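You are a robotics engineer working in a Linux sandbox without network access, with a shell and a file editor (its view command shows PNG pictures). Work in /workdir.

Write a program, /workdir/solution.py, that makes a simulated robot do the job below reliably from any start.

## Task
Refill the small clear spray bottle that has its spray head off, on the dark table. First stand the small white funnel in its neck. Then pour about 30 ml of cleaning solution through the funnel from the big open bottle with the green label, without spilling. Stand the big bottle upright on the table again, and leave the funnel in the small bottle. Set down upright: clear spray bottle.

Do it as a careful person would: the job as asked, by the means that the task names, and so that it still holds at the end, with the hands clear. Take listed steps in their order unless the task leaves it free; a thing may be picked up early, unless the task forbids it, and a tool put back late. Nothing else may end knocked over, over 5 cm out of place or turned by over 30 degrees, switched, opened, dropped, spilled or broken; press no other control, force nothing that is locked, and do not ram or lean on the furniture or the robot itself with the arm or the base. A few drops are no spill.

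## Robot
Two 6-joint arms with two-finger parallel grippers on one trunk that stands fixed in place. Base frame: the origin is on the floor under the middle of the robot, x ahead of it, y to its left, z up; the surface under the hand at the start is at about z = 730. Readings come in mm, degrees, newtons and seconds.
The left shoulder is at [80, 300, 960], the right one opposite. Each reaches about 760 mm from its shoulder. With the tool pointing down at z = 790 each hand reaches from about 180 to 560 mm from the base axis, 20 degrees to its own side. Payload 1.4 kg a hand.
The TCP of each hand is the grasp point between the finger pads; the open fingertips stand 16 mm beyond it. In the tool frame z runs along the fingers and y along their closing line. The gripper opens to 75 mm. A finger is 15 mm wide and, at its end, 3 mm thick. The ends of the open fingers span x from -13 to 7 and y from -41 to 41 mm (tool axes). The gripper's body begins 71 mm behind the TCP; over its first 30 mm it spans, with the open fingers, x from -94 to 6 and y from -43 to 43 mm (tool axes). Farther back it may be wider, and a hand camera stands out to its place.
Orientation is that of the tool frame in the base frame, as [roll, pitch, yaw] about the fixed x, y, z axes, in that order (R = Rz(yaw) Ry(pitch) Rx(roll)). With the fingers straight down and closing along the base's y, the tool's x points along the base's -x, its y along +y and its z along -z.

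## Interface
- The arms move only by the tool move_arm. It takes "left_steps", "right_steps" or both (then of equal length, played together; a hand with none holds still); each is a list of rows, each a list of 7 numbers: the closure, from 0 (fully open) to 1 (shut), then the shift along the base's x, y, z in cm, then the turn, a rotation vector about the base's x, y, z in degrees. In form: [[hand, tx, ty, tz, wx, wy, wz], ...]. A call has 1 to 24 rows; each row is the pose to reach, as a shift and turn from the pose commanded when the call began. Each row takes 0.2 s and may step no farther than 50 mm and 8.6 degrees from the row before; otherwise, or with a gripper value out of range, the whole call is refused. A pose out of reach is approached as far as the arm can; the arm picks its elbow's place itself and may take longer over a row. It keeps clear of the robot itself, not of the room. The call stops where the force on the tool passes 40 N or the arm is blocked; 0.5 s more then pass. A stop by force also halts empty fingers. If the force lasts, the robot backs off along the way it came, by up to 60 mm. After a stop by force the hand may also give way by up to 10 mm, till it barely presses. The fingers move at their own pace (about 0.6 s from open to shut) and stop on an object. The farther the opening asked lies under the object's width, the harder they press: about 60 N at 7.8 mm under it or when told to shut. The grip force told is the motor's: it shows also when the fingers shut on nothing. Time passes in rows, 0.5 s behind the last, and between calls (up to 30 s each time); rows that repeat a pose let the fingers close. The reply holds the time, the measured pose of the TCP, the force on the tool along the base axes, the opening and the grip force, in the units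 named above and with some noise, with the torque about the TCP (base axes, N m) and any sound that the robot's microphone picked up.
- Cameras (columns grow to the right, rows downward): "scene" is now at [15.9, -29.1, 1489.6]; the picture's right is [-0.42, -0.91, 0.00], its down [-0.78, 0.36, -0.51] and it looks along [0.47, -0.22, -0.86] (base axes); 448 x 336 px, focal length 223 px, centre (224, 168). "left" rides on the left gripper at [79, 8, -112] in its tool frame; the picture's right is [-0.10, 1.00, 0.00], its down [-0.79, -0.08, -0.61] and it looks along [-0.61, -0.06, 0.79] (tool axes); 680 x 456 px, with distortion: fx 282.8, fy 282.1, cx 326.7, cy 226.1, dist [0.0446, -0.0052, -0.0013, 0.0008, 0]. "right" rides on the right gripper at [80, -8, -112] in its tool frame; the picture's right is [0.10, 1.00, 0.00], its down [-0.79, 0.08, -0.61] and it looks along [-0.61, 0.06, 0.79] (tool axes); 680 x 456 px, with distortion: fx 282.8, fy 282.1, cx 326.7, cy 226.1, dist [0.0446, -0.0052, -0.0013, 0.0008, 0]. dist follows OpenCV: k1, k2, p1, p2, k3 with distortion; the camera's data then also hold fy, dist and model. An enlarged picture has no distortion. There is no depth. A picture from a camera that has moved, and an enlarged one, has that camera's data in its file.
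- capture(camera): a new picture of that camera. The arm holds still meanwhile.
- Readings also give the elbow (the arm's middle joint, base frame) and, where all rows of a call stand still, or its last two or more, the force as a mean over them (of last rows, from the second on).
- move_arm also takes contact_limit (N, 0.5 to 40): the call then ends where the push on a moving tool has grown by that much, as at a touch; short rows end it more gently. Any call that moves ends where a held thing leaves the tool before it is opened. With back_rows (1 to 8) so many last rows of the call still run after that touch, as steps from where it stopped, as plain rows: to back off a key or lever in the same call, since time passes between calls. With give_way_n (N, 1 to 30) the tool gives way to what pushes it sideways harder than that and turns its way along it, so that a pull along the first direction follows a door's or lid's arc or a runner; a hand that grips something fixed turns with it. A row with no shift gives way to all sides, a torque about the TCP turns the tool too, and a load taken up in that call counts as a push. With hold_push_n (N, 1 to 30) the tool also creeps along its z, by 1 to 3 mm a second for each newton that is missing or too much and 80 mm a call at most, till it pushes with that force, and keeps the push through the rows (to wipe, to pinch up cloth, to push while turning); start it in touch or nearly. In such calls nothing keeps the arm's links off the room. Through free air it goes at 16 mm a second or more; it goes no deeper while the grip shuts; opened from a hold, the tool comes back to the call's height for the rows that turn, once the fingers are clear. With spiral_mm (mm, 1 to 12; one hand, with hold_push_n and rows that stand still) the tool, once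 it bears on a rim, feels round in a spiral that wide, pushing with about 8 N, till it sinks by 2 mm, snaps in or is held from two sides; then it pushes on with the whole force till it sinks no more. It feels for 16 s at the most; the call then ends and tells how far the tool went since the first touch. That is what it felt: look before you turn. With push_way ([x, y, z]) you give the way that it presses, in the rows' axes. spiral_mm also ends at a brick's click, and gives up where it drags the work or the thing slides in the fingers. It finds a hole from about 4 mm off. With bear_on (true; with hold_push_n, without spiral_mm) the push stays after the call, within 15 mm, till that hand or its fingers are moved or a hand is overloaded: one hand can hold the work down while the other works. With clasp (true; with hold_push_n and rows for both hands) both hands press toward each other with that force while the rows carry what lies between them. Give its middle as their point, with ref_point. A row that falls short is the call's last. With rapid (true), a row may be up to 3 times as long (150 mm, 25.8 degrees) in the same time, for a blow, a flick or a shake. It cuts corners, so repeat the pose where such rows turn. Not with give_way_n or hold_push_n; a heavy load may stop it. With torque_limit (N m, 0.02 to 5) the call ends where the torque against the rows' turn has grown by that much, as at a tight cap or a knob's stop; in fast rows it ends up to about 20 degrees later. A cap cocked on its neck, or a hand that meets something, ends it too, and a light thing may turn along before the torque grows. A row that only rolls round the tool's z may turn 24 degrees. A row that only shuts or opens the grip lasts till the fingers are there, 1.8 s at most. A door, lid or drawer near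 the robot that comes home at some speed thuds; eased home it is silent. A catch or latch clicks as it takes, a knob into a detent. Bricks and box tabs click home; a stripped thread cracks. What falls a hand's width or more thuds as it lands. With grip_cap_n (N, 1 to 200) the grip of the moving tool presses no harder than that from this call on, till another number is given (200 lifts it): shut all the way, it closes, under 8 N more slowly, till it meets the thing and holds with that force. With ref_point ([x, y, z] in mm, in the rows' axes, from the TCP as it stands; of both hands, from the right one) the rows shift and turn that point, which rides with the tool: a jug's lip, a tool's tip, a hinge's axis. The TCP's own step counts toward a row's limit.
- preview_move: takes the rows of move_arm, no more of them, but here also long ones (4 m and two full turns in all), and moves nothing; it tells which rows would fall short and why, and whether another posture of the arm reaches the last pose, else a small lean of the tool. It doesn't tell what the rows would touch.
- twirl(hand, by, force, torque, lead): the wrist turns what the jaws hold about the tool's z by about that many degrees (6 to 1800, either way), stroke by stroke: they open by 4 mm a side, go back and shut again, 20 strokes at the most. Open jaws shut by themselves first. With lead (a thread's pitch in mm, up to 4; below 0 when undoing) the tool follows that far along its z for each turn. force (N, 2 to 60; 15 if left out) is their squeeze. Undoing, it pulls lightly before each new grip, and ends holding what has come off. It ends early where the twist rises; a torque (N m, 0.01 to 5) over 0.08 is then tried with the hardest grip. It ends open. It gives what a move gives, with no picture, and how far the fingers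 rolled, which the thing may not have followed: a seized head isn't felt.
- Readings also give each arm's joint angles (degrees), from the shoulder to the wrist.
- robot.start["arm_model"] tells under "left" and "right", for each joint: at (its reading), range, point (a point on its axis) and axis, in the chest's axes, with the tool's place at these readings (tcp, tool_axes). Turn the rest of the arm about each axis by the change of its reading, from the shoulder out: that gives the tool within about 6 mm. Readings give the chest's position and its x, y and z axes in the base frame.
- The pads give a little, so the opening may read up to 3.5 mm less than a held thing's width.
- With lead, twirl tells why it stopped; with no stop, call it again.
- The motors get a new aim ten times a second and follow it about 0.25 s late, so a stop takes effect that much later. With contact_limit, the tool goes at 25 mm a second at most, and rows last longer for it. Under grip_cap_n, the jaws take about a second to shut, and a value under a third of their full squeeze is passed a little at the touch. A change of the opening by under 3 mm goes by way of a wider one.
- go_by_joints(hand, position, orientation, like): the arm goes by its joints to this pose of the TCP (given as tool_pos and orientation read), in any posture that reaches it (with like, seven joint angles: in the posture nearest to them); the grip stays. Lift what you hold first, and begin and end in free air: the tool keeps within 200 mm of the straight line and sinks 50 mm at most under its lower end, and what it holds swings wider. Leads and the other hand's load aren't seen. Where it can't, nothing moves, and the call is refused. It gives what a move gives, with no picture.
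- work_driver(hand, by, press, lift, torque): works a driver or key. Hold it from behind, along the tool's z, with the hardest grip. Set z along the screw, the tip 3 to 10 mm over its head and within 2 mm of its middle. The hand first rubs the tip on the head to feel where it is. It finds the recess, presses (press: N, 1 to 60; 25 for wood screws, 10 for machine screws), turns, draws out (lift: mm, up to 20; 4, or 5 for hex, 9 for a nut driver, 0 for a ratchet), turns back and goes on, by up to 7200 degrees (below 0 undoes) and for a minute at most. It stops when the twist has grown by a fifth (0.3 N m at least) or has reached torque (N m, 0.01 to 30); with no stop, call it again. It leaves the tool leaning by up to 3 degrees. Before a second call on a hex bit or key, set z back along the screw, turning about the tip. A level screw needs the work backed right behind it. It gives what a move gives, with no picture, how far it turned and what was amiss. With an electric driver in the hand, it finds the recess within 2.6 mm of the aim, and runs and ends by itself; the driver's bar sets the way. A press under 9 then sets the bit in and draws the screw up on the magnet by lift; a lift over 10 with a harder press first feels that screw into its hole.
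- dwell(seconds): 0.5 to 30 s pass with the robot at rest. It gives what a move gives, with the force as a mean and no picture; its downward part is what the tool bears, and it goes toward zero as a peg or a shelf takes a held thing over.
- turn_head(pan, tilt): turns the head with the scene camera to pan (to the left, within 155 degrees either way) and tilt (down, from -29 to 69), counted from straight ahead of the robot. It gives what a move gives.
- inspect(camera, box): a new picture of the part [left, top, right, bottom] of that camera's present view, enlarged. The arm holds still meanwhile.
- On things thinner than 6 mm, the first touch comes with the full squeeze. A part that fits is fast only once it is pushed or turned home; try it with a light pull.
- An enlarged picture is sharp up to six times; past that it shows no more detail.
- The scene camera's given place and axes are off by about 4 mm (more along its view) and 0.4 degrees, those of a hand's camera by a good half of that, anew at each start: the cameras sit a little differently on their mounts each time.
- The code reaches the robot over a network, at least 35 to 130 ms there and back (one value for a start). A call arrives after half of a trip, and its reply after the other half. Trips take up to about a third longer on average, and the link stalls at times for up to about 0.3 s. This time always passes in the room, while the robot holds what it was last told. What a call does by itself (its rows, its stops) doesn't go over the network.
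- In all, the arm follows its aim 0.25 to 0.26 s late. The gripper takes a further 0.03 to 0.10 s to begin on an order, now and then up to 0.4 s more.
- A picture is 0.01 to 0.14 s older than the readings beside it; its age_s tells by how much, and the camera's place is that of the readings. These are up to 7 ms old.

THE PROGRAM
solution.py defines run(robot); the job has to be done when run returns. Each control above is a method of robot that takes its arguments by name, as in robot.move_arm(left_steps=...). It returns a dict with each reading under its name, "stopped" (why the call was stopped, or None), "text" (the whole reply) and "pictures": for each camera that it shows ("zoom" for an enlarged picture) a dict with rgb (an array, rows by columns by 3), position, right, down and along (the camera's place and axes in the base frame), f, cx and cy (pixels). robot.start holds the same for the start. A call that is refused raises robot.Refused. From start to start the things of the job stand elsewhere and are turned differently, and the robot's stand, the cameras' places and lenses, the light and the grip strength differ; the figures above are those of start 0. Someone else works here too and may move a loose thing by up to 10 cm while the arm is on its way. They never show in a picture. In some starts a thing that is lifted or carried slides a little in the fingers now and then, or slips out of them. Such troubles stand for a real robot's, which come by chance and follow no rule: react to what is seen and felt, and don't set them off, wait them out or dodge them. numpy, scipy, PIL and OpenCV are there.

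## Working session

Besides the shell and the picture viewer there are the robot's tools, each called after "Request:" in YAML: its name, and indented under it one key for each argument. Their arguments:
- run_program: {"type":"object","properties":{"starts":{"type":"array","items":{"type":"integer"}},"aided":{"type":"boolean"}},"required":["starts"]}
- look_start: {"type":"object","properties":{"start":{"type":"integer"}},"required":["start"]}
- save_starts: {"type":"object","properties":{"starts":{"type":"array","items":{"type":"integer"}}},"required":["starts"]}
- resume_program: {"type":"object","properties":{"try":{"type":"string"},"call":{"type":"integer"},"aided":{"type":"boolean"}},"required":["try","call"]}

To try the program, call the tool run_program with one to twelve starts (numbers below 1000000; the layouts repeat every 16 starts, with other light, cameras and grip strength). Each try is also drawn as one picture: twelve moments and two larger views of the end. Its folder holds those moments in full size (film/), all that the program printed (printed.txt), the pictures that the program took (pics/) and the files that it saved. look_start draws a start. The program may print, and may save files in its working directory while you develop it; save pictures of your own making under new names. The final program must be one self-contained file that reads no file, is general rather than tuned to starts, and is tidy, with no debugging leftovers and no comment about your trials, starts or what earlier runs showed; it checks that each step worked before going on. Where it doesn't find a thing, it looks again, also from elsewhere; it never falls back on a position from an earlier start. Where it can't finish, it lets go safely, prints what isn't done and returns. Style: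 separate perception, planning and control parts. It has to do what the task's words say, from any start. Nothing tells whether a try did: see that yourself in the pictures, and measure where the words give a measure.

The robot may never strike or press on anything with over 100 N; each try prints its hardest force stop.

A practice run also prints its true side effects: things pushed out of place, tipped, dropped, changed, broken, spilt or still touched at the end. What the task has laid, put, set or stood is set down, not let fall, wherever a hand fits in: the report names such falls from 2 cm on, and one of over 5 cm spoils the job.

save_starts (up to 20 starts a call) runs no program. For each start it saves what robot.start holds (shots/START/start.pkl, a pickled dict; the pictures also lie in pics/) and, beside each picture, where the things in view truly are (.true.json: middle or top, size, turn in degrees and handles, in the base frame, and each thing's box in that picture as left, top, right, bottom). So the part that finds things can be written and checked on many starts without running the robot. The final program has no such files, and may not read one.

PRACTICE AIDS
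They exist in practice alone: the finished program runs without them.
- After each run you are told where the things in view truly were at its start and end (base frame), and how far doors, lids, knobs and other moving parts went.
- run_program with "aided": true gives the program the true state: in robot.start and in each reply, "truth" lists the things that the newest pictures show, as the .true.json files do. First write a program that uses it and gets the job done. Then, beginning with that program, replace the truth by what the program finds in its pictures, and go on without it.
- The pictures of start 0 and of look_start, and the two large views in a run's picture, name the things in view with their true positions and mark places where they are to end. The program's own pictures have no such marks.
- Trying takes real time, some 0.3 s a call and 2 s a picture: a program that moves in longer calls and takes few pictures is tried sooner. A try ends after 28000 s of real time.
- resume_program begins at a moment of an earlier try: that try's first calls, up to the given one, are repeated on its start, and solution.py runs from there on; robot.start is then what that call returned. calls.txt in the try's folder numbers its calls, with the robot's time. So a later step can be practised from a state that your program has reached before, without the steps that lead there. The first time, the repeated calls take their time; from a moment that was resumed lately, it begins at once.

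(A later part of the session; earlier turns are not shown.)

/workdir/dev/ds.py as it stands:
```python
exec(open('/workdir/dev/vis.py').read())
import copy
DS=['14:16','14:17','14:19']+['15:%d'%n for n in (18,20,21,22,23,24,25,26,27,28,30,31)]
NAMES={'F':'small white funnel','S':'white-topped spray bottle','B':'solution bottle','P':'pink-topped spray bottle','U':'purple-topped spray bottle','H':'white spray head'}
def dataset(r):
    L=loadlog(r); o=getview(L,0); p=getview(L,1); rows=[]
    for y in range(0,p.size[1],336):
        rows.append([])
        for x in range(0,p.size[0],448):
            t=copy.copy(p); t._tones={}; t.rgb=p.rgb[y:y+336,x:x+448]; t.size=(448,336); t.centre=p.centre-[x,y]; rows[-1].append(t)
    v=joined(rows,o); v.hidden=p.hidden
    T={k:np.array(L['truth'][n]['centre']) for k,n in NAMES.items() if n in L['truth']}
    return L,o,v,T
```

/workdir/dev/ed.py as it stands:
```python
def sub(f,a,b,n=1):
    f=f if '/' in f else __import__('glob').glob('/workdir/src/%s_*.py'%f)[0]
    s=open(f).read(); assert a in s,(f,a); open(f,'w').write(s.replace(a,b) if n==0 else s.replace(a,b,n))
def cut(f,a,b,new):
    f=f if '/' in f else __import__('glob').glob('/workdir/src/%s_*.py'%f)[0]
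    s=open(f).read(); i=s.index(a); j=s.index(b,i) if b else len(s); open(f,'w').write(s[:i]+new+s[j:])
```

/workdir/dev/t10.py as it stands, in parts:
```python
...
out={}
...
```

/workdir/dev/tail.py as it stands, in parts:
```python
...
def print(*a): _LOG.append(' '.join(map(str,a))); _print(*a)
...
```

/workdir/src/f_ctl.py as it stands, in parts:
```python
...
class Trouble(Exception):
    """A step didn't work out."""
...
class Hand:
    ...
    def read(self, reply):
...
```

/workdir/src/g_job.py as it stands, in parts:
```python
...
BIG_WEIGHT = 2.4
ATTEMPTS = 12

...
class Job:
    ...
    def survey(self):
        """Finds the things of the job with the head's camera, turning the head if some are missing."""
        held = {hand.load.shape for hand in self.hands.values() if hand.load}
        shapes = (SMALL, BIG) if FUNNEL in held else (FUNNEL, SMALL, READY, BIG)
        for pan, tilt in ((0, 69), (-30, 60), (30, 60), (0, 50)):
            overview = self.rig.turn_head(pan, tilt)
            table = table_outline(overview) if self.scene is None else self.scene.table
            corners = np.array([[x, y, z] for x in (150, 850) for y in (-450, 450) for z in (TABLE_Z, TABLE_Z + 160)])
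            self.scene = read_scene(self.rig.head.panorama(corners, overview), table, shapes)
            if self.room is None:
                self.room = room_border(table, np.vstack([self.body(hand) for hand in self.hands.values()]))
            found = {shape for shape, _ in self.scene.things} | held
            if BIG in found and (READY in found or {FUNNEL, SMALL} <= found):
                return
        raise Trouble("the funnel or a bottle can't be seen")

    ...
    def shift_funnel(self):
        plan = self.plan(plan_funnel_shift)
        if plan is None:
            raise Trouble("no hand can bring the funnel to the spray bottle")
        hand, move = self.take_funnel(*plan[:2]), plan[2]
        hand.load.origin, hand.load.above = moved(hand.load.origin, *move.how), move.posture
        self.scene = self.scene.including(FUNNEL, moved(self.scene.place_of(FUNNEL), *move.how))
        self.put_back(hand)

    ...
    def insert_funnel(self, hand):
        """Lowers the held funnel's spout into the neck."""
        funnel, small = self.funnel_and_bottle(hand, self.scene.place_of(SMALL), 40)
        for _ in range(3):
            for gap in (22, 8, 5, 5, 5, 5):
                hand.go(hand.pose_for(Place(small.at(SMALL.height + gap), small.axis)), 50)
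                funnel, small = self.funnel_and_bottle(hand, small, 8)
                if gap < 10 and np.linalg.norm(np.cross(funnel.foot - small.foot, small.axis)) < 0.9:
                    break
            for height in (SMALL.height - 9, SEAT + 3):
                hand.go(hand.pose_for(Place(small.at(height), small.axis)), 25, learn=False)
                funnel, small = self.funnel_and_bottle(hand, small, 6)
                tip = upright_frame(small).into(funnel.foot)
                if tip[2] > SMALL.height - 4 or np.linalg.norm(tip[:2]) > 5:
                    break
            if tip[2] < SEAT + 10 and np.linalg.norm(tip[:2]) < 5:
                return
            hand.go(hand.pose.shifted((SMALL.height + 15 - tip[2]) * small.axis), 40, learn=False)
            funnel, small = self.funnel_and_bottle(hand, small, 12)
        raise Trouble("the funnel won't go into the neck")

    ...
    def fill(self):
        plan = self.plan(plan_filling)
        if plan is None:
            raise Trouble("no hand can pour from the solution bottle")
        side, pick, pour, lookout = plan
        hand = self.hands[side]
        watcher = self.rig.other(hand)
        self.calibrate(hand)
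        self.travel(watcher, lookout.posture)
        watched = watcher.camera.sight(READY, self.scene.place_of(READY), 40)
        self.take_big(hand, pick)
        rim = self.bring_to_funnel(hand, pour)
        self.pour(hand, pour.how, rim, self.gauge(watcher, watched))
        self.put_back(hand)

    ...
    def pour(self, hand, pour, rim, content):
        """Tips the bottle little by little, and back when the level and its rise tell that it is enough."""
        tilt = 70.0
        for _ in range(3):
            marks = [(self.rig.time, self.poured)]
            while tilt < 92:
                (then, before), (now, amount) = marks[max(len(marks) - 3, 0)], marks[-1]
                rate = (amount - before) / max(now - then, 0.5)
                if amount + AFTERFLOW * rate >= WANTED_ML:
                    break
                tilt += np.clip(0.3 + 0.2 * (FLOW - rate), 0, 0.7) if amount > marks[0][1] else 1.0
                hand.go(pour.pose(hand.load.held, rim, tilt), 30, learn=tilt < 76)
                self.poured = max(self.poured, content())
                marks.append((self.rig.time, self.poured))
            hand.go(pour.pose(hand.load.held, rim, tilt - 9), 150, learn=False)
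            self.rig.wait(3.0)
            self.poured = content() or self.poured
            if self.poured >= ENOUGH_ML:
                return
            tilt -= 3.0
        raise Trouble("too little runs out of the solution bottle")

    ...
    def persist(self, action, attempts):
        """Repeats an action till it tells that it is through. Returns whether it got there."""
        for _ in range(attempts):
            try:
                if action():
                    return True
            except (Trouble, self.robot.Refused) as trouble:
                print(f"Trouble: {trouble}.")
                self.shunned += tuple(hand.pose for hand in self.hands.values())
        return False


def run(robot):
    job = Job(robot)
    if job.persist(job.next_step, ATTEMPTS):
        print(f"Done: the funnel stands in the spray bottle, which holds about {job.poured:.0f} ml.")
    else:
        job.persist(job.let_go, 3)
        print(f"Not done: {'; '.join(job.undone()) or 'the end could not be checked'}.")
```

```bash
cd /workdir && cat src/e_plan.py
```

```text
YAWS = np.arange(-180, 180, 15)
OTHER = {"left": "right", "right": "left"}


def park_posture(arm, pitch=60):
    """The hand high and drawn back, out of the head's view of the table."""
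    pose = Pose(np.array([225.0, 295.0 if arm.side == "left" else -295.0, 1090.0]), tool_axes(0, 60))
    return arm.solve([pose.turned([0, pitch - 60, 0], pose.out([-44, 0, -165]))])[0][0]


def upright_frame(place, height=0.0):
    return Pose(place.at(height), turn(turn_between(UP, place.axis)))


def route(space, start, goal, level_axis=None):
    """A path of joint angles to a goal posture; a tool's axis given as level_axis stays well above level."""
    arm = space.arm
    first, last = arm.poses([start, goal])
    hub = park_posture(arm)
    paths = [joint_line(start, goal), straight(arm, [first, last], start)]
    for rises in ((60, 60), (0, 70), (70, 0), (130, 130)):
        up = straight(arm, [first, first.shifted(rises[0] * UP)], start)
        down = straight(arm, [last, last.shifted(rises[1] * UP)], goal)
        if up is not None and down is not None:
            paths.append(np.vstack([up, joint_line(up[-1], down[-1]), down[::-1]]))
            paths.append(np.vstack([up, joint_line(up[-1], hub), joint_line(hub, down[-1]), down[::-1]]))
    paths.append(np.vstack([joint_line(start, hub), joint_line(hub, goal)]))
    ends = space.gap(np.array([start, goal]))
    best = (-np.inf, None)
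    for path in paths:
        if path is None or np.abs(path[-1] - goal).max() > 1 or arm.leeway(path).min() < min(arm.leeway(path[[0, -1]]).min(), 5) - 1:
            continue
        p, R = arm.chain(path)[:2]
        if level_axis is not None and (R @ level_axis)[:, 2].min() < np.cos(np.radians(68)):
            continue
        run = np.r_[0, np.cumsum(np.linalg.norm(np.diff(p, axis=0), axis=1))]
        wanted = np.minimum(np.minimum(ends[0] + 0.15 * run, ends[1] + 0.15 * (run[-1] - run)), ROOMY + 10)
        gaps = space.gap(path)
        score = np.min(gaps - wanted) - 0.01 * run[-1]
        if gaps.min() > min(ends.min() - 3, 10) and score > best[0]:
            best = (score, path)
    return best[1]


def way_out(space, pose):
    """A pose a little back or up from one among the things, where the hand has most room; or None."""
    ways = [UP] if space.held is not None else [-pose.R[:, 2], unit(UP - pose.R[:, 2]), UP]
    for distances in ((45, 65), (25, 35)):
        courses = [[pose.shifted(distance * way) for distance in distances] for way in ways]
        room = space.rate(courses)[0]
        if room.max() > -50:
            return courses[np.argmax(room)][-1]
    return None


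def sight_gap(scene, eye, place, heights):
    """How clear the view of a thing is, in front of it and behind it, where the dark table should be."""
    targets = np.array([place.at(height) for height in heights])
    ends = eye + (targets - eye) * ((eye[2] - TABLE_Z) / np.maximum(eye[2] - targets[:, 2:], 10))
    front = gap_to_things(scene.things, np.linspace(eye, targets, 24)).min() - 20
    behind = min(gap_to_things(scene.things, np.linspace(targets, ends, 12)).min() - 20, depth_inside(scene.table, ends[:, :2]).min() - 20)
    if len(scene.litter):
        behind = min(behind, 0.5 * (cKDTree(scene.litter).query(np.linspace(targets, ends, 12)[6:, :, :2])[0].min() - 28))
    return min(front, 0) + 0.25 * np.clip(behind, -30, 0)


@dataclass
class Grip:
    """How a hand takes a thing: its heading and pitch as if the thing stood, the height on the thing and the place on the pads."""
    yaw: float
    pitch: float
    height: float
    pad: tuple

    def pose(self, place, back=0.0, rise=0.0):
        """The tool's pose on the thing, or so far back along the fingers and above it."""
        frame = upright_frame(place, self.height)
        R = frame.R @ tool_axes(self.yaw, self.pitch)
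        return Pose(frame.p - R @ self.pad - back * R[:, 2] + rise * UP, R)

    def held(self):
        return standing((0, 0)).into(self.pose(standing((0, 0))))


def held_axes(held):
    """The axes of a held thing in the tool's frame: ahead, along the fingers' closing line, and its own."""
    ahead = unit(np.cross([0, 1, 0], held.axis))
    return np.c_[ahead, np.cross(held.axis, ahead), held.axis]


def carrying_pose(held, place, yaw):
    """The pose of a tool that heads along yaw and has a held thing at a place."""
    R = upright_frame(place).R @ turn(yaw * UP) @ held_axes(held).T
    return Pose(place.foot - R @ held.foot, R)


@dataclass
class Choice:
    """A rated way to do a step, with the postures in which it begins and ends."""
    score: float
    how: object
    posture: np.ndarray
    last_posture: np.ndarray


def ranked(options, room, joints, liking):
    """The options that leave room enough, the best first."""
    choices = [Choice(min(gap, ROOMY) + liking(option), option, postures[0], postures[-1])
               for option, gap, postures in zip(options, room, joints) if gap > 6]
    return sorted(choices, key=lambda choice: -choice.score)


def pair_score(first, second):
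    return min(first.score, second.score) + 0.2 * (first.score + second.score)


def swing(arm, place, yaw):
    """By how much a heading differs from the way that the arm points to a place."""
    return abs((yaw - yaw_of(place.foot - arm.base) + 180) % 360 - 180)


# ---- The funnel ----

FUNNEL_APPROACH = ((80.0, 40.0), (30.0, 27.0), (10.0, 13.0), (0.0, 0.0))  # back along the fingers, and up
SEATING_PITCHES = (70, 62, 80, 55, 48, 40)  # with steeper ones the funnel would hide the neck from the hand's camera


def funnel_grips(funnel, pitches):
    """Grips on two opposite points of the rim."""
    if funnel.upright:
        return [Grip(yaw, pitch, 57.0 if pitch < 90 else 61.0, (-4, 0, 0)) for pitch in pitches for yaw in YAWS]
    return [Grip(yaw_of(funnel.axis) + roll, pitch, 57.0, (-4, 0, 5))
            for pitch in pitches for roll in np.array([-20, -10, 0, 10, 20]) + (0 if pitch < 90 else 180)]


def plan_funnel_pick(space, eye, pitches):
    scene, funnel = space.scene.without(FUNNEL), space.scene.place_of(FUNNEL)
    grips = funnel_grips(funnel, pitches)
    courses = [[grip.pose(funnel, *step) for step in FUNNEL_APPROACH] for grip in grips]
    return ranked(grips, *replace(space, scene=scene).rate(courses), lambda grip: (
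        sight_gap(scene, grip.pose(funnel).out(eye), funnel, (10, 57))
        - 0.25 * abs(grip.pitch - 68) - 0.04 * swing(space.arm, funnel, yaw_of(grip.pose(funnel).R[:, 1]) - 90)))


def plan_funnel_seating(space, eye, held):
    """Headings from which a held funnel goes into the neck while the hand's camera sees its spout."""
    if held_axes(held)[2, 0] < 0.05:
        return []
    scene, small = space.scene.without(FUNNEL, SMALL), space.scene.place_of(SMALL)
    tips = [Place(small.at(height), small.axis) for height in (SMALL.height + 33, SEAT)]
    courses = [[carrying_pose(held, tip, yaw) for tip in tips] for yaw in YAWS]
    return ranked(YAWS, *replace(space, scene=scene).rate(courses), lambda yaw: (
        sight_gap(scene, carrying_pose(held, tips[0], yaw).out(eye), small, (10, 50, 94)) - 0.04 * swing(space.arm, small, yaw)))


def plan_seating(spaces, eyes):
    """(side, pick, seating) to bring the funnel straight to the spray bottle, or None."""
    plans = [(side, pick, seating) for side, space in spaces.items() for pitch in SEATING_PITCHES
             for pick in plan_funnel_pick(space, eyes[side], [pitch])[:1]
             for seating in plan_funnel_seating(space, eyes[side], pick.how.held())[:1]]
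    return max(plans, key=lambda plan: pair_score(*plan[1:]), default=None)


def moved(place, shift, yaw):
    """A funnel's place after a turn about the upright line through its middle, and a shift."""
    axis = turn(yaw * UP) @ place.axis
    return Place(place.at(30) + shift - 30 * axis, axis)


def plan_funnel_shift(spaces, eyes):
    """(side, pick, move) to put a funnel that is hard to get at in a better place first, or None.

    A move's way is a shift and a turn; its posture is that above the new place.
    """
    picks = [(side, pick) for side, space in spaces.items()
             for pick in plan_funnel_pick(space, eyes[side], range(20, 170, 10))[:2]]
    for side, pick in sorted(picks, key=lambda pair: -pair[1].score):
        scene, funnel = spaces[side].scene.without(FUNNEL), spaces[side].scene.place_of(FUNNEL)
        held, middle = pick.how.held(), funnel.at(30) * [1, 1, 0]
        spots = [np.array([x, y, 0.0]) for x in range(270, 500, 55) for y in range(-275, 300, 55)]
        spots = [spot for spot in spots if depth_inside(scene.table, spot[:2]) > 90 and is_free(scene, spot, 75)]
        spots = sorted(spots, key=lambda spot: np.linalg.norm(spot - middle) + np.linalg.norm(spot[:2] - scene.place_of(SMALL).foot[:2]) / 3)
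        moves = [(spot - middle, yaw) for spot in spots[:24] for yaw in ([0] if funnel.upright else YAWS[::2])]
        turned = {move[1]: pick.how.pose(funnel).turned(move[1] * UP, middle) for move in moves}
        courses = [[turned[yaw].shifted(shift + rise * UP) for rise in (60, 5)] for shift, yaw in moves]
        space = replace(spaces[side], scene=scene, held=thing_balls(FUNNEL, held))
        plans = []
        for move in ranked(moves, *space.rate(courses), lambda move: -0.03 * np.linalg.norm(move[0]) - 0.02 * abs(move[1]))[:60]:
            then = scene.including(FUNNEL, moved(funnel, *move.how))
            seating = plan_seating({name: replace(other, scene=then) for name, other in spaces.items()}, eyes)
            plans += [(move.score + pair_score(*seating[1:]), move)] if seating else []
            if len(plans) > 3:
                break
        if plans:
            return side, pick, max(plans, key=lambda plan: plan[0])[1]
    return None


def is_free(scene, spot, radius):
    """Whether the table is bare within a radius of a spot."""
    point = np.array([[spot[0], spot[1], TABLE_Z]])
    return gap_to_things(scene.things, point)[0] > radius and np.all(np.linalg.norm(scene.litter - spot[:2], axis=1) > radius - 15)


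# ---- The big bottle ----

BIG_HOLDS = ((25, 78), (33, 74), (18, 88), (25, 100), (33, 100))  # the hand's pitch, and its height on the bottle
BIG_APPROACH = ((60.0, 55.0), (55.0, 0.0), (22.0, 0.0), (0.0, 0.0))
BIG_LIFT = ((0.0, 25.0), (15.0, 70.0), (55.0, 120.0))
LIP_RADIUS = 10.4


def big_scout(grip, place):
    """A pose above the bottle's height from which the hand's camera sees all of it."""
    return Pose(place.at(175) - 150 * heading(grip.yaw), tool_axes(grip.yaw, 46))


def plan_big_pick(space):
    scene, big = space.scene.without(BIG), space.scene.place_of(BIG)
    grips = [Grip(yaw, pitch, height, (-3, 0, 0)) for pitch, height in BIG_HOLDS for yaw in np.arange(-180, 180, 5)]
    grips = [grip for grip in grips if swing(space.arm, big, grip.yaw) < 90]
    courses = [[big_scout(grip, big)] + [grip.pose(big, *step) for step in BIG_APPROACH + BIG_LIFT] for grip in grips]
    return ranked(grips, *replace(space, scene=scene).rate(courses), lambda grip: (
        -0.3 * abs(grip.pitch - 27) - 0.3 * max(grip.height - 80, 0) - 0.05 * swing(space.arm, big, grip.yaw)))


@dataclass
class Pour:
    """The way that the bottle tips, and by how much that differs from the heading of the hand on it."""
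    yaw: float
    skew: float

    TILTS = (55, 65, 74, 80, 88)
    HEIGHTS = (80, 54, 38, 31, 26)  # of the lip over the funnel's rim
    SHORT = (20, 13, 9, 7, 6)  # of the lip before the funnel's middle

    def pose(self, held, rim, tilt, shift=(0, 0, 0)):
        """The tool's pose for a tilt; rim is the funnel's upright frame, shift is (onward, left, up)."""
        in_tool = held_axes(held) @ turn(self.skew * UP)
        way = rim.R @ turn(self.yaw * UP)
        R = way @ turn([0, tilt, 0]) @ in_tool.T
        lip = np.array([-np.interp(tilt, self.TILTS, self.SHORT), 0, np.interp(tilt, self.TILTS, self.HEIGHTS)])
        return Pose(rim.p + way @ (lip + shift) - R @ (held.at(BIG.height) + LIP_RADIUS * in_tool[:, 0]), R)

    def peek(self, held, rim):
        """A pose near the pour from which the hand's camera sees past the bottle to the funnel."""
        return self.pose(held, rim, 64, (45, 1.3 * self.skew - 118 * np.sign(self.skew), 28))

    def entry(self, held, rim):
        """The poses from the peek on to a tilt at which nothing runs out yet."""
        return [self.pose(held, rim, 64, (0, 0, 25)), self.pose(held, rim, 70)]

    def course(self, held, rim):
        return [self.peek(held, rim)] + self.entry(held, rim) + [self.pose(held, rim, tilt) for tilt in (78, 87)]


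def plan_pours(space, eye, held):
    ready = space.scene.place_of(READY)
    rim = upright_frame(ready, READY.height)
    pours = [Pour(yaw, skew) for skew in (-45, -30, -15, 15, 30, 45) for yaw in YAWS]
    return ranked(pours, *space.rate([pour.course(held, rim) for pour in pours]), lambda pour: (
        0.5 * sight_gap(space.scene.without(READY), pour.peek(held, rim).out(eye), ready, (10, 60)) - 0.1 * abs(abs(pour.skew) - 30)))


def plan_lookout(space, eye, load):
    """Poses from which the free hand's camera sees the liquid rise; load holds the big bottle's balls."""
    scene, ready = space.scene, space.scene.place_of(READY)
    middle = ready.at(40)
    views = [(yaw, dip, distance, over) for yaw in YAWS for dip in (20, 28, 36) for distance in (270, 340, 420, 520) for over in (20, 32)]
    eyes = np.array([middle - distance * tool_axes(yaw, dip)[:, 2] for yaw, dip, distance, _ in views])
    lines = np.linspace(eyes[:, None], [ready.at(height) for height in (5, 40, 75)], 24)
    free = gap_to_balls(np.vstack([load, space.other_arm]), lines).min((0, 2)) - 22
    near = np.linalg.norm(eyes - space.arm.base, axis=1) < 720
    options = []
    for (yaw, dip, distance, over), point, gap in zip(*(np.array(column)[near & (free > 0)] for column in (views, eyes, free))):
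        R = tool_axes(yaw, dip + over)
        liking = 0.5 * min(gap, 12) - 0.02 * distance - 0.4 * dip - 0.1 * over
        options.append((Pose(point - R @ eye, R), liking, point))
    space = replace(space, hand=space.hand + [0, 0, 0, 10])
    choices = ranked(options, *space.rate([[option[0]] for option in options]),
                     lambda option: option[1] + 15 + sight_gap(scene.without(READY), option[2], ready, (10, 50)))
    return [choice for choice in choices if space.gap(choice.posture[None])[0] > 18]


def carrying(space, held):
    return replace(space, scene=space.scene.without(BIG), hand=hand_balls(2 * BIG.radius), held=thing_balls(BIG, held), target=READY)


def plan_filling(spaces, eyes):
    """(side, pick, pour, the other hand's lookout) with a clear way between them, or None."""
    plans = []
    for side, space in spaces.items():
        picks = {(pick.how.pitch, pick.how.height): pick for pick in plan_big_pick(space)[::-1]}
        for pick in picks.values():
            held = pick.how.held()
            plans += [(side, pick, pour) for pour in plan_pours(carrying(space, held), eyes[side], held)[:4]]
    for side, pick, pour in sorted(plans, key=lambda plan: -pair_score(*plan[1:]))[:10]:
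        space, held, watcher = spaces[side], pick.how.held(), spaces[OTHER[side]]
        course = pour.how.course(held, upright_frame(space.scene.place_of(READY), READY.height))
        load = np.vstack([thing_balls(BIG, held.out_of(pose)) for pose in course[2:]])
        pouring = space.arm.body(space.arm.solve(course, pour.posture)[0], space.hand)
        for lookout in plan_lookout(replace(watcher, other_arm=np.vstack([pouring, load])), eyes[OTHER[side]], load)[:9:2]:
            watched = replace(space, other_arm=watcher.arm.body(lookout.posture, watcher.hand))
            if route(watched, park_posture(space.arm), pick.posture) is not None and route(
                    replace(carrying(watched, held), target=None), pick.last_posture, pour.posture, held.axis) is not None:
                return side, pick, pour, lookout
    return None
```

```bash
cd /workdir && cat src/f_ctl.py dev/tail.py dev/build.sh dev/ed.py dev/e12.py
```

```text
# ======================================================================================
# Control
# ======================================================================================

class Trouble(Exception):
    """A step didn't work out."""


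# How far each joint's command has to lead before friction lets the joint move,
# and how far the joint gives to a torque (degrees to the newton metre).
FRICTION_LEAD = np.array([0.19, 0.48, 0.38, 0.30, 0.24, 0.21])
COMPLIANCE = np.array([0.8, 0.8, 0.8, 7.3, 7.3, 7.3])


class Camera:
    """Takes enlarged pictures of a place; frame() tells where the camera is."""

    def __init__(self, rig, name):
        picture = rig.robot.start["pictures"][name]
        self.rig, self.name, self.lens = rig, name, View(picture)
        self.bend = picture.get("dist", [0.0])[0]

    def frame(self):
        return self.lens.frame

    def pixels(self, points):
        local = self.frame().into(points)
        flat = local[:, :2] / np.maximum(local[:, 2:], 1.0)
        return self.lens.centre + self.lens.f * flat * (1 + self.bend * np.minimum(np.sum(flat ** 2, 1, keepdims=True), 3))

    def picture(self, box):
        box = [int(round(edge)) for edge in box]
        return self.placed(View(self.rig.robot.inspect(camera=self.name, box=box)["pictures"]["zoom"]))

    def zoom(self, points=None, margin=0.0):
        """A picture of some points and a margin round them, or of the whole view."""
        size = np.array(self.lens.size, float)
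        middle, half = size / 2, size / 2
        if points is not None:
            pixels = self.pixels(points)
            low, high = np.clip(pixels.min(0), 0, size), np.clip(pixels.max(0), 0, size)
            margin *= self.lens.f / max(self.frame().into(points.mean(0))[2], 60)
            half = size * np.clip(((high - low + 2 * margin) / size).max(), 1 / 6, 1) / 2
            middle = np.clip((low + high) / 2, half, size - half)
        return self.rig.masked(self.picture((*(middle - half), *(middle + half))), self.name)

    def panorama(self, points, overview):
        """One large picture of some points, joined from pictures enlarged four times."""
        size = np.array(self.lens.size)
        tile, pixels = size // 4, np.clip(self.pixels(points), 0, size)
        counts = np.clip(np.ceil(np.ptp(pixels, axis=0) / tile), 1, 4).astype(int)
        corner = np.clip((pixels.min(0) + pixels.max(0) - counts * tile) // 2, 0, size - counts * tile)
        corners = [[corner + tile * (column, row) for column in range(counts[0])] for row in range(counts[1])]
        tiles = [[self.picture((*low, *(low + tile))) for low in row] for row in corners]
        return self.rig.masked(joined(tiles, overview), self.name)

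    def sight(self, shape, guess, reach):
        """Where a thing is that should be within reach of a guess."""
        for _ in range(2):
            sighting = locate(self.zoom(shape.surface(guess), 0.8 * reach + 3), shape, guess, reach)
            if sighting.good:
                return sighting.place
            reach += 20
        raise Trouble(f"the {shape.name} isn't where it was")

    def placed(self, view):
        self.lens.frame = view.frame
        return view


class HandCamera(Camera):
    def __init__(self, rig, hand):
        super().__init__(rig, hand.side)
        self.hand, self.calibrated = hand, False
        self.mount = Pose(hand.pose.into(self.lens.frame.p), hand.pose.R.T @ self.lens.frame.R)

    def frame(self):
        return Pose(self.hand.pose.out(self.mount.p), self.hand.pose.R @ self.mount.R)

    def placed(self, view):
        view.frame = self.frame()
        return view

    def calibrate(self):
        """Corrects the camera's place on the hand by where it sees the fingertips."""
        tips = Fingertips(self.hand.pose, self.hand.opening)
        view = self.zoom(tips.points, 12)
        view.hidden[:] = 0
        sighting = fit(view, tips, search(view, tips, tips.place, 7), tips.place, 2.0, 0.001, loose=1.5)
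        if sighting.match > 0.6:
            self.mount = self.mount.shifted((tips.place.foot - sighting.place.foot) @ self.hand.pose.R)
            self.calibrated = True


@dataclass
class Load:
    """A held thing: its place in the tool's frame and its weight in N.

    It goes back to its origin by the poses of way_back, the last first, and by the posture above.
    """
    shape: Shape
    held: Place
    origin: Place
    above: np.ndarray
    way_back: tuple = ()
    weight: float = 0.0


class Hand:
    """One arm and its gripper. Commands lead each joint by its friction and by its sag under a load."""

    def __init__(self, rig, side):
        self.rig, self.side = rig, side
        self.arm = Arm(rig.robot.start, side)
        self.read(rig.robot.start)
        self.aim, self.command = self.pose, self.joints
        self.leads = np.array([-FRICTION_LEAD, FRICTION_LEAD])
        self.closure = 0.0
        self.load = None
        self.camera = HandCamera(rig, self)

    def read(self, reply):
        self.pose = Pose(np.array(reply[f"{self.side}_tool_pos"], float),
                         Rotation.from_euler("xyz", reply[f"{self.side}_orientation"], degrees=True).as_matrix())
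        rounded = np.array(reply[f"{self.side}_joint angles"], float)[JOINTS]
        self.joints = self.arm.solve([self.pose], rounded)[0][0]
        self.opening = float(reply[f"{self.side}_opening"])
        self.grip_force = float(reply[f"{self.side}_grip_force"])
        self.force = np.array(reply[f"{self.side}_wrist_force"], float)

    def send(self, poses, closures=None, **options):
        """Plays one row for each pose. Returns why the call stopped, or None."""
        closures = [self.closure] * len(poses) if closures is None else closures
        rows = [[float(value) for value in (closure, *(pose.p - self.aim.p) / 10, *turn_vector(pose.R @ self.aim.R.T))]
                for pose, closure in zip(poses, closures)]
        reply = self.rig.take(self.rig.robot.move_arm(**{f"{self.side}_steps": rows}, **options))
        self.closure = closures[-1]
        stop = reply["stopped"] or ("out of reach" if "out of reach" in reply["text"] else None)
        if stop:
            self.aim, self.command = self.pose, self.joints
        else:
            self.aim = poses[-1]
        return stop

    def sag(self, path):
        """How far the held thing's weight bends each joint in some postures."""
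        if self.load is None:
            return np.zeros_like(path)
        p, R, pivots, axes = self.arm.chain(path)
        lever = (p + R @ self.load.held.at(0.35 * self.load.shape.height))[:, None] - pivots
        return COMPLIANCE * np.sum(np.cross(lever / 1000, -self.load.weight * UP) * axes, -1)

    def play(self, path, learn=True):
        """One call through a few postures. With learn, the leads are corrected by how it ended."""
        start, anchor, way, commands = self.joints, self.joints, np.zeros(6), [self.command]
        for joints, sag in zip(path, self.sag(path)):
            moving = np.abs(joints - anchor) > 0.06
            way, anchor = np.where(moving, np.sign(joints - anchor), way), np.where(moving, joints, anchor)
            led = np.clip(anchor + np.where(way > 0, self.leads[1], self.leads[0]) - sag, *(self.arm.limits + [0.3, -0.3]).T)
            commands.append(np.where(way != 0, led, commands[-1]))
        stop = self.send(self.arm.poses(commands[1:]))
        lag = anchor - self.joints
        if stop or np.abs(lag).max() > 5:
            self.aim, self.command = (self.pose, self.joints) if stop else (self.aim, commands[-1])
            raise Trouble(f"the {self.side} arm was held up: {stop or 'it lags behind'}")
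        self.command = commands[-1]
        if learn:
            concerned = np.array([way < 0, way > 0]) | (np.abs(anchor - start) > 3)
            self.leads += np.where(concerned & (np.abs(lag) > 0.08), np.clip(0.6 * lag, -1.0, 1.0), 0)

    def follow(self, path, speed=150.0, learn=True):
        """Goes along a path of joint angles, easing in and out; speed is the hand's, in mm/s."""
        path = np.vstack([self.joints, path])
        p, R = self.arm.chain(path)[:2]
        steps = np.maximum(np.linalg.norm(np.diff(p, axis=0), axis=1),
                           6 * np.linalg.norm(turn_vector(R[1:] @ R[:-1].transpose(0, 2, 1)), axis=1))
        run = np.r_[0, np.cumsum(np.maximum(steps, 2.5 * np.abs(np.diff(path, axis=0)).max(1)) + 1e-6)]
        rows = run[-1] / (0.2 * min(speed, 170))
        calls = int(rows / 18) + 1
        count = min(int(np.ceil(1.2 * rows / calls)) + 1, 24)
        pace = np.minimum(np.minimum(np.arange(count) + 1, count - np.arange(count) - 0.5), 3.0)
        for call in range(calls):
            marks = (call + np.cumsum(pace) / pace.sum()) * run[-1] / calls
            self.play(np.array([np.interp(marks, run, column) for column in path.T]).T, learn)

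    def go(self, pose, speed=60.0, within=None, learn=True):
        """Goes straight to a pose; with within, corrects till the tool is that near to it."""
        for _ in range(4):
            path = straight(self.arm, [self.pose, pose], self.joints)
            if path is None:
                raise Trouble(f"the {self.side} arm can't reach {np.round(pose.p)}")
            self.follow(path[1:], speed, learn)
            if within is None or np.linalg.norm(self.pose.p - pose.p) < within:
                break

    def set_opening(self, opening, rows=2, force=None):
        closures = np.linspace(self.closure, np.clip(1 - opening / FULL_OPENING, 0, 1), rows + 1)[1:]
        options = {} if force is None else {"grip_cap_n": force}
        return self.send([self.aim] * rows, list(closures), **options)

    def load_place(self):
        return self.load.held.out_of(self.pose)

    def holds(self):
        return self.load is not None and self.opening > 2 * self.load.shape.radius - 8

    def check_load(self, view=None, strict=True):
        """Looks how the held thing lies in the fingers now. Returns its place. Unless strict, it need only be felt."""
        shape, guess = self.load.shape, self.load_place()
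        view = view or self.camera.zoom(shape.surface(guess), 10)
        sighting = max((fit(view, shape, guess, guess, 4, 6, loose) for loose in (2.5, 8.0)), key=lambda fitted: fitted.match)
        if not self.holds() or (strict and not sighting.good):
            raise Trouble(f"the {shape.name} isn't in the fingers as it should be")
        if sighting.good:
            self.load.held = sighting.place.into(self.pose)
        return self.load_place()

    def drift(self, pose, vertical):
        """How far things will seem to shift on the way to a pose, as the hand leans by as much as the vertical seems to."""
        way = pose.p - self.pose.p
        return turn(turn_between(vertical, UP)) @ way - way

    def pose_for(self, place):
        """The tool's pose that brings the held thing to a place."""
        now = self.load_place()
        return self.pose.turned(turn_between(now.axis, place.axis), now.foot).shifted(place.foot - now.foot)


class Rig:
    """The robot: two hands and the head's camera."""

    def __init__(self, robot):
        self.robot, self.time = robot, 0.0
        self.hands = {side: Hand(self, side) for side in ("left", "right")}
        self.head = Camera(self, "scene")

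    def take(self, reply):
        for hand in self.hands.values():
            hand.read(reply)
        self.time = float(reply["t"])
        return reply

    def wait(self, seconds):
        self.take(self.robot.dwell(seconds=seconds))

    def other(self, hand):
        return self.hands[OTHER[hand.side]]

    def turn_head(self, pan, tilt):
        self.take(self.robot.turn_head(pan=float(pan), tilt=float(tilt)))
        return self.head.zoom()

    def masked(self, view, camera):
        """Marks what the robot itself hides in a view."""
        view.hide(np.array([[x, y, z] for x, y, z in np.stack(np.meshgrid(*np.transpose(BEAM)), -1).reshape(-1, 3)]))
        for hand in self.hands.values():
            margin = 1.5 if camera == hand.side else 6.0
            for hull in finger_hulls(hand.opening):
                view.hide(hand.pose.out(hull), margin)
            if camera != hand.side:
                centres, radii = hand.arm.balls(hand.joints, hand_balls(hand.opening))
                view.hide_balls(centres[0][radii > 11.9], radii[radii > 11.9] + margin)
        return view


# ---- dev instrumentation ----
import pickle as _pk, time as _time, traceback as _tb, json as _json
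np.set_printoptions(suppress=True,precision=1,linewidth=200)
_FITS=[]; _CALLS=[]; _TRUTH={}; _NOW=[0.0]; _VIEWS=[]
def _pack(view):
    if not hasattr(view,'_id'):
        view._id=len(_VIEWS)
        _VIEWS.append(dict(jpg=cv2.imencode('.jpg',view.rgb[:,:,::-1].astype('u1'),[cv2.IMWRITE_JPEG_QUALITY,96,cv2.IMWRITE_JPEG_SAMPLING_FACTOR,cv2.IMWRITE_JPEG_SAMPLING_FACTOR_444])[1],p=view.frame.p,R=view.frame.R,f=view.f,centre=view.centre,call=len(_CALLS),t=_NOW[0],cam=_CALLS[-1][1].get('camera') if _CALLS else None))
    _VIEWS[view._id]['hidden']=cv2.imencode('.png',view.hidden)[1]
    return view._id
_fit=fit
def fit(view,shape,start,prior,*a,**k):
    r=_fit(view,shape,start,prior,*a,**k)
    _FITS.append(dict(view=_pack(view),hidden=cv2.imencode('.png',view.hidden)[1],shape=shape.name,tips=getattr(shape,'points',None),start=(start.foot,start.axis),prior=(prior.foot,prior.axis),a=a,k=k,foot=r.place.foot,axis=r.place.axis,seen=r.seen,match=r.match,truth=dict(_TRUTH)))
    return r
_masked=Rig.masked
def _z(self,*a,**k):
    v=_masked(self,*a,**k); _pack(v); return v
Rig.masked=_z
class _Proxy:
    def __init__(s,r): s._r=r; s.start=r.start; s.Refused=r.Refused; s._see(r.start)
    def _see(s,r):
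        _NOW[0]=r.get('t',_NOW[0])
        for t in r.get('truth',[]): _TRUTH[t['name']]=t
    def __getattr__(s,n):
        def call(**k):
            r=getattr(s._r,n)(**k); s._see(r)
            _CALLS.append((n,k,{a:b for a,b in r.items() if a!='pictures'}))
            extra=[l for l in r['text'].split('\n') if not l.startswith(('left_','right_','chest','head','t:','taken')) and 'joints allow' not in l and 'times; it has' not in l]
            if extra or r['stopped']: print('   [%d %s]'%(len(_CALLS),n),r['stopped'],extra)
            return r
        return call
_LOG=[]; _print=print
def print(*a): _LOG.append(' '.join(map(str,a))); _print(*a)
def dbg(*a): _LOG.append(' '.join(map(str,['%5.1f #%d f%d v%d'%(_NOW[0],len(_CALLS),len(_FITS),len(_VIEWS))]+[round(float(x),2) if isinstance(x,(float,np.floating)) else x for x in a])))
def truth(n):
    t=_TRUTH.get({'F':'small white funnel','S':'white-topped spray bottle','B':'solution bottle'}[n]); return t and {k:v for k,v in t.items() if k not in('name','size')}
def _tr(n):
    t=truth(n); return '' if not t else '%s%s t%d'%(n,[int(x) for x in t['centre']],t['tilt'])
def _wrap(cls,name,after):
    f=getattr(cls,name)
    def g(self,*a,**k):
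        r=f(self,*a,**k); after(self,r,*a,**k); return r
    setattr(cls,name,g)
def _pl(p): return '%s %s'%(p.foot,np.degrees(p.axis[:2]))
def _sm(): return 's%.2f m%.2f'%(_FITS[-1]['seen'],max(f['match'] for f in _FITS[-2:]))+(' (rigid %.2f cone %.2f body %.2f)'%tuple(f['match'] for f in _FITS[-3:]) if "bottle's body" in _FITS[-1]['shape'] else '')
_K={'funnel':'F','solution bottle':'B'}
_wrap(Job,'survey',lambda s,r: dbg('survey',[(a.name,b.foot[:2].round().tolist()) for a,b in s.scene.things]))
_wrap(Camera,'sight',lambda s,r,shape,*a: dbg('sight',s.name,shape.name,_pl(r),_sm(),_tr(_K.get(shape.name,'S'))))
_wrap(Hand,"check_load",lambda s,r,*a,**k: dbg('held',s.load.held.at(57 if s.load.shape is FUNNEL else 78),np.degrees(s.load.held.axis),_sm(),'open',s.opening,s.grip_force,'| at',r.at(s.load.shape.height/2),'t%.1f'%angle_between(r.axis,UP),_tr(_K[s.load.shape.name])))
_wrap(Job,'funnel_and_bottle',lambda s,r,*a: dbg('tip',upright_frame(r[1],94).into(r[0].foot),'small',_pl(r[1]),_sm(),_tr('S')))
_wrap(Hand,'go',lambda s,r,pose,*a,**k: np.linalg.norm(s.pose.p-pose.p)>7 and dbg('   go err',s.pose.p-pose.p,turn_vector(s.pose.R@pose.R.T)))
_wrap(Gauge,'level',lambda s,r,v: dbg('level',r,_tr('B')))
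_wrap(Job,'bring_to_funnel',lambda s,r,h,p: dbg('rim',r.p,np.degrees(r.R[:2,2]),_tr('F'),'centre-rim',h.load_place().at(78)-r.p))
_wrap(HandCamera,'calibrate',lambda s,r: dbg('calibrate',s.calibrated,s.mount.p,_sm()))
_wrap(Job,'travel',lambda s,r,h,q: dbg('travel',h.side,h.pose.p,'lag',h.joints-q))
def _how(c):
    if not isinstance(c,Choice): return c
    return '%.0f %s'%(c.score,str(c.how if not isinstance(c.how,tuple) else c.how[2]).replace('np.int64',''))
_wrap(Job,'plan',lambda s,r,f: dbg('plan',r and [_how(c) for c in r]))
_run=run
def run(robot):
    t0=_time.time()
    try: _run(_Proxy(robot))
    except Exception: print(_tb.format_exc())
    _pk.dump(dict(fits=_FITS,views=_VIEWS,calls=_CALLS,truth=_TRUTH,start={a:b for a,b in robot.start.items() if a!='pictures'}),open('log.pkl','wb'))
    open('log.txt','w').write('\n'.join(_LOG)+'\n')
    print('real %.0f cpu %.0f'%(_time.time()-t0,_time.process_time()))
#!/bin/bash
# build.sh [extra files...] : dev build.  build.sh final : the clean program
cd /workdir
if [ "$1" = final ]; then cat src/[a-y]_*.py > solution.py; else cat src/[a-y]_*.py "$@" dev/tail.py > solution.py; fi
python3 -m py_compile solution.py && wc -l solution.py
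def sub(f,a,b,n=1):
    f=f if '/' in f else __import__('glob').glob('/workdir/src/%s_*.py'%f)[0]
    s=open(f).read(); assert a in s,(f,a); open(f,'w').write(s.replace(a,b) if n==0 else s.replace(a,b,n))
def cut(f,a,b,new):
    f=f if '/' in f else __import__('glob').glob('/workdir/src/%s_*.py'%f)[0]
    s=open(f).read(); i=s.index(a); j=s.index(b,i) if b else len(s); open(f,'w').write(s[:i]+new+s[j:])

def resumed_job(robot,n,run,call):
    import pickle,glob
    robot.start=pickle.load(open(f'/workdir/shots/{n}/start.pkl','rb'))
    L=pickle.load(open(glob.glob(f'/workdir/runs/{run:03d}_*')[0]+'/log.pkl','rb'))
    robot.start.update(L['start']); job=Job(robot); rig=job.rig
    for name,k,r in L['calls'][:call]:
        if name=='move_arm':
            for s,h in rig.hands.items():
                if s+'_steps' in k:
                    row=k[s+'_steps'][-1]; h.aim=Pose(h.aim.p+10*np.array(row[1:4]),turn(row[4:])@h.aim.R); h.closure=row[0]
            rig.take(r)
    for h in rig.hands.values(): h.command=h.arm.solve([h.aim],h.joints)[0][0]
    return job
def run(robot):
    job=resumed_job(robot,8,17,173); job.survey(); L,R=job.hands['left'],job.hands['right']
    ready=job.scene.place_of(READY); full=job.scene
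    job.scene=full.without(READY).including(FUNNEL,Place(ready.at(SEAT),UP))
    pick=plan_funnel_pick(job.space(L),L.camera.mount.p)[0]
    job.calibrate(L); job.travel(L,pick.posture)
    place=ready
    for rise in (55,20,0,0):
        place=L.camera.sight(READY,place,30 if rise>50 else 8); f=Place(place.at(SEAT),place.axis)
        L.go(pick.how.pose(f).shifted(rise*UP),60)
    job.grasp(L,FUNNEL,f,12); L.go(L.pose.shifted(70*place.axis),40); job.scene=full.without(READY); job.park(L)
    job.scene=full.without(READY).including(SMALL,ready)
    grip=Grip(30,42,52,(-3,0,0)); job.calibrate(R)
    job.travel(R,R.arm.solve([big_approach(grip,ready,60,70)])[0][0]); place=ready
    for k,step in enumerate(((50,20),(25,0),(0,0))):
        place=R.camera.sight(SMALL,place,30 if k==0 else 8); R.go(big_approach(grip,place,*step),60)
    R.set_opening(44,2,25); R.set_opening(25,6); dbg(R.opening)
    R.go(R.pose.shifted(110*UP),80)
    R.go(R.pose.turned(-30*np.cross(UP,heading(30)),R.pose.p).shifted([0,60,0]),80)
    q=R.joints.copy(); sign=-np.sign(q[5]); q[5]=sign*116
    R.follow(joint_line(R.joints,q)[1:],120); job.rig.wait(2)
    held=place.into(grip.pose(place)); b=held.out_of(R.pose); dbg('tilt',angle_between(b.axis,UP))
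    want=R.pose.turned(turn_between(b.axis,-UP)*0.45,R.pose.p)
    try: R.go(want,100)
    except Trouble as t: print(t)
    dbg('tilt',angle_between(held.out_of(R.pose).axis,UP))
    for k in range(3): job.rig.wait(4); R.camera.zoom(); dbg(truth('S'))
```

```bash
cd /workdir && python3 - <<'E'
exec(open('dev/ed.py').read())
sub('f','''class Trouble(Exception):
    """A step didn't work out."""
''','''class Trouble(Exception):
    """A step didn't work out."""
    attempts = 1  # how many of the job's attempts it uses up


class Impasse(Trouble):
    """No way on can be seen, and trying again is unlikely to find one."""
    attempts = 4
''')
sub('g','raise Trouble("the funnel or a bottle can\'t be seen")','raise Impasse("the funnel or a bottle can\'t be seen")')
sub('g','raise Trouble("no hand can bring','raise Impasse("no hand can bring')
sub('g','raise Trouble("no hand can pour','raise Impasse("no hand can pour')
sub('g','raise Trouble("too little runs','raise Impasse("too little runs')
cut('g','        for _ in range(attempts):\n            try:','def run(robot)','''        while attempts > 0:
            try:
                if action():
                    return True
                attempts -= 1
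            except (Trouble, self.robot.Refused) as trouble:
                print(f"Trouble: {trouble}.")
                attempts -= getattr(trouble, "attempts", 1)
                self.shunned += tuple(hand.pose for hand in self.hands.values())
        return False


''')
sub('g','ATTEMPTS = 12','ATTEMPTS = 14')
sub('g','''        for _ in range(3):
            marks = [(self.rig.time, self.poured)]
            while tilt < 92:''','''        for steepest in (85, 89, 93):
            marks = [(self.rig.time, self.poured)]
            while tilt < steepest:''')
E
cat dev/t12.py; cat dev/t10.py; cat dev/t17.py; cat dev/vis.py
```

```text
exec(open('/workdir/dev/vis.py').read())
SC=pickle.load(open('/workdir/dev/scenes.pkl','rb')); EYE={'left':np.array([79,8,-112.]),'right':np.array([80,-8,-112.])}
def setup(n):
    d=SC[n]; sc=Scene(d['table'],[(SH[a],Place(b,UP)) for a,b in d['things']],d['litter'])
    arms={s:Arm(d['start'],s) for s in EYE}; park={s:park_posture(arms[s]) for s in EYE}
    body={s:arms[s].body(park[s],hand_balls(75)) for s in EYE}; room=room_border(sc.table,np.vstack(list(body.values())))
    return sc,{s:Space(arms[s],sc,room,body[OTHER[s]],hand_balls(75)) for s in EYE},park
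def g(c):
    h=c.how
    if not hasattr(h,'yaw'): return '%.0f(y%.0f)'%(c.score,h)
    return '%.0f(y%.0f %s)'%(c.score,h.yaw,'k%d'%h.skew if hasattr(h,'skew') else 'p%d h%d'%(h.pitch,h.height))
def report(sc,sp):
    t0=time.time(); p=plan_seating(sp,EYE)
    if p: o='%s %s %s'%(p[0],g(p[1]),g(p[2]))
    else:
        p=plan_funnel_shift(sp,EYE); o='SHIFT %s %s %.0f %s'%(p[0],g(p[1]),p[2].score,p[2].how) if p else 'NONE'
    t1=time.time(); sc2=sc.without(FUNNEL,SMALL).including(READY,sc.place_of(SMALL))
    p=plan_filling({s:replace(sp[s],scene=sc2) for s in EYE},EYE)
    if p:
        e=p[3].how[2]-sc2.place_of(READY).at(40); o+=' | %s %s %s L%.0f az%.0f el%.0f d%.0f'%(p[0],g(p[1]),g(p[2]),p[3].score,yaw_of(e),90-angle_between(e,UP),np.linalg.norm(e))
    else: o+=' | NONE'
    return o+' %.0fs %.0fs'%(t1-t0,time.time()-t1)
if __name__=='__main__':
  for n in [int(a) for a in sys.argv[1:]] or sorted(SC):
    sc,sp,park=setup(n); print(n,report(sc,sp),flush=True)
exec(open('/workdir/dev/ds.py').read())
out={}
for r in DS:
    L,o,v,T=dataset(r); t0=time.time()
    sc=read_scene(v,table_outline(o),(FUNNEL,SMALL,READY,BIG)); o_=[]
    for sh,pl in sc.things:
        d={k:np.linalg.norm(t[:2]-pl.foot[:2]) for k,t in T.items()}; k=min(d,key=d.get)
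        o_.append('%s:%s%3.0f'%(sh.name[:3]+sh.name[-1],k if d[k]<40 else '-',min(d[k],99)))
    print(r,len(sc.litter),'%.1fs'%(time.time()-t0),' | '.join(o_))
    out[int(r[3:])%16]=dict(table=sc.table,things=[(s.name,p.foot) for s,p in sc.things],litter=sc.litter,start=L['start'])
pickle.dump(out,open('/workdir/dev/scenes.pkl','wb'))
# re-run read_scene on logged panoramas: t17.py run:start ...
exec(open('/workdir/dev/vis.py').read())
_f=fit
def fit(v,sh,*a,**k):
    r=_f(v,sh,*a,**k)
    if os.environ.get('V') and sh is FUNNEL: print('   ',sh.name,r.place.at(30),r.place.axis,'%.2f %.2f'%(r.seen,r.match))
    return r
for run in sys.argv[1:]:
    L=loadlog(run); prev=None; seen=set()
    pans=[i for i,v in enumerate(L['views']) if v['cam']=='scene' and i and L['views'][i-1]['cam']=='scene' and v['f']>2*L['views'][i-1]['f']]
    for i in pans[int(os.environ.get('A',0)):4]:
        first=next(F for F in L['fits'] if F['view']==i)
        v=getview(L,i,first['hidden']); table=table_outline(getview(L,0)); t0=time.time()
        sc=read_scene(v,table,(FUNNEL,SMALL,READY,BIG))
        print(run,i,[(a.name[:6]+a.name[-2:],b.at(30)[:2].round().tolist()+([] if b.upright else [round(yaw_of(b.axis))])) for a,b in sc.things],'%.1fs'%(time.time()-t0))
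import json,pickle,glob,os,sys,time
exec(''.join(open(f).read() for f in sorted(glob.glob('/workdir/src/[a-y]_*.py'))))
np.set_printoptions(suppress=True,precision=2,linewidth=200)
def loadpic(f):
    p=json.load(open(f[:-4]+'.json')); p['rgb']=cv2.imread(f)[:,:,::-1]; return p
def draw(view,items,gain=1.6,label=''):
    im=np.clip(view.rgb[:,:,::-1]*gain,0,255).astype('u1').copy()
    im[view.hidden>0]=im[view.hidden>0]//2+np.uint8([40,0,0])
    for shape,place,col in items:
        P,N=shape.outline(view,place)
        for u in view.project(P):
            if np.abs(u).max()<3000: cv2.circle(im,(int(u[0]*16),int(u[1]*16)),14,col,-1,cv2.LINE_AA,4)
    cv2.putText(im,label,(3,14),0,0.5,(0,255,255),1)
    return im
def mont(ims,cols,w=600,out='/workdir/dev/m.png'):
    h=int(max(i.shape[0]*w/i.shape[1] for i in ims)); r=[]
    for i in ims:
        i=cv2.resize(i,(w,int(i.shape[0]*w/i.shape[1])),interpolation=cv2.INTER_AREA if i.shape[1]>w else cv2.INTER_CUBIC); r.append(np.pad(i,((0,h-i.shape[0]),(0,0),(0,0))))
    while len(r)%cols: r.append(np.zeros_like(r[0]))
    cv2.imwrite(out,np.vstack([np.hstack(r[i:i+cols]) for i in range(0,len(r),cols)]))
SH={s.name:s for s in list(globals().values()) if isinstance(s,Shape)}
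def loadlog(run):
    a=str(run).split(':'); d=glob.glob(f'/workdir/runs/{int(a[0]):03d}_start'+(a[1] if a[1:] else '*'))[0]; return pickle.load(open(d+'/log.pkl','rb'))
def getview(L,i,hidden=None):
    d=L['views'][i]; R=d['R']
    v=View(dict(rgb=cv2.imdecode(d['jpg'],1)[:,:,::-1],position=d['p'],right=R[:,0],down=R[:,1],along=R[:,2],f=d['f'],cx=d['centre'][0]+.5,cy=d['centre'][1]+.5))
    v.hidden=cv2.imdecode(d['hidden'] if hidden is None else hidden,0); return v
def fitshape(F):
    if F['shape']=='fingertips':
        s=Fingertips.__new__(Fingertips); s.points=F['tips']; s.place=Place(s.points.mean(0),UP); return s
    return SH[F['shape']]
def showfits(L,idx,gain=1.5):
    ims=[]
    for i in idx:
        F=L['fits'][i]; v=getview(L,F['view'],F['hidden'])
        ims.append(draw(v,[(fitshape(F),Place(F['foot'],F['axis']),(0,0,255))],gain,'f%d v%d t%.0f seen %.2f match %.2f'%(i,F['view'],L['views'][F['view']]['t'],F['seen'],F['match'])))
    return ims
```

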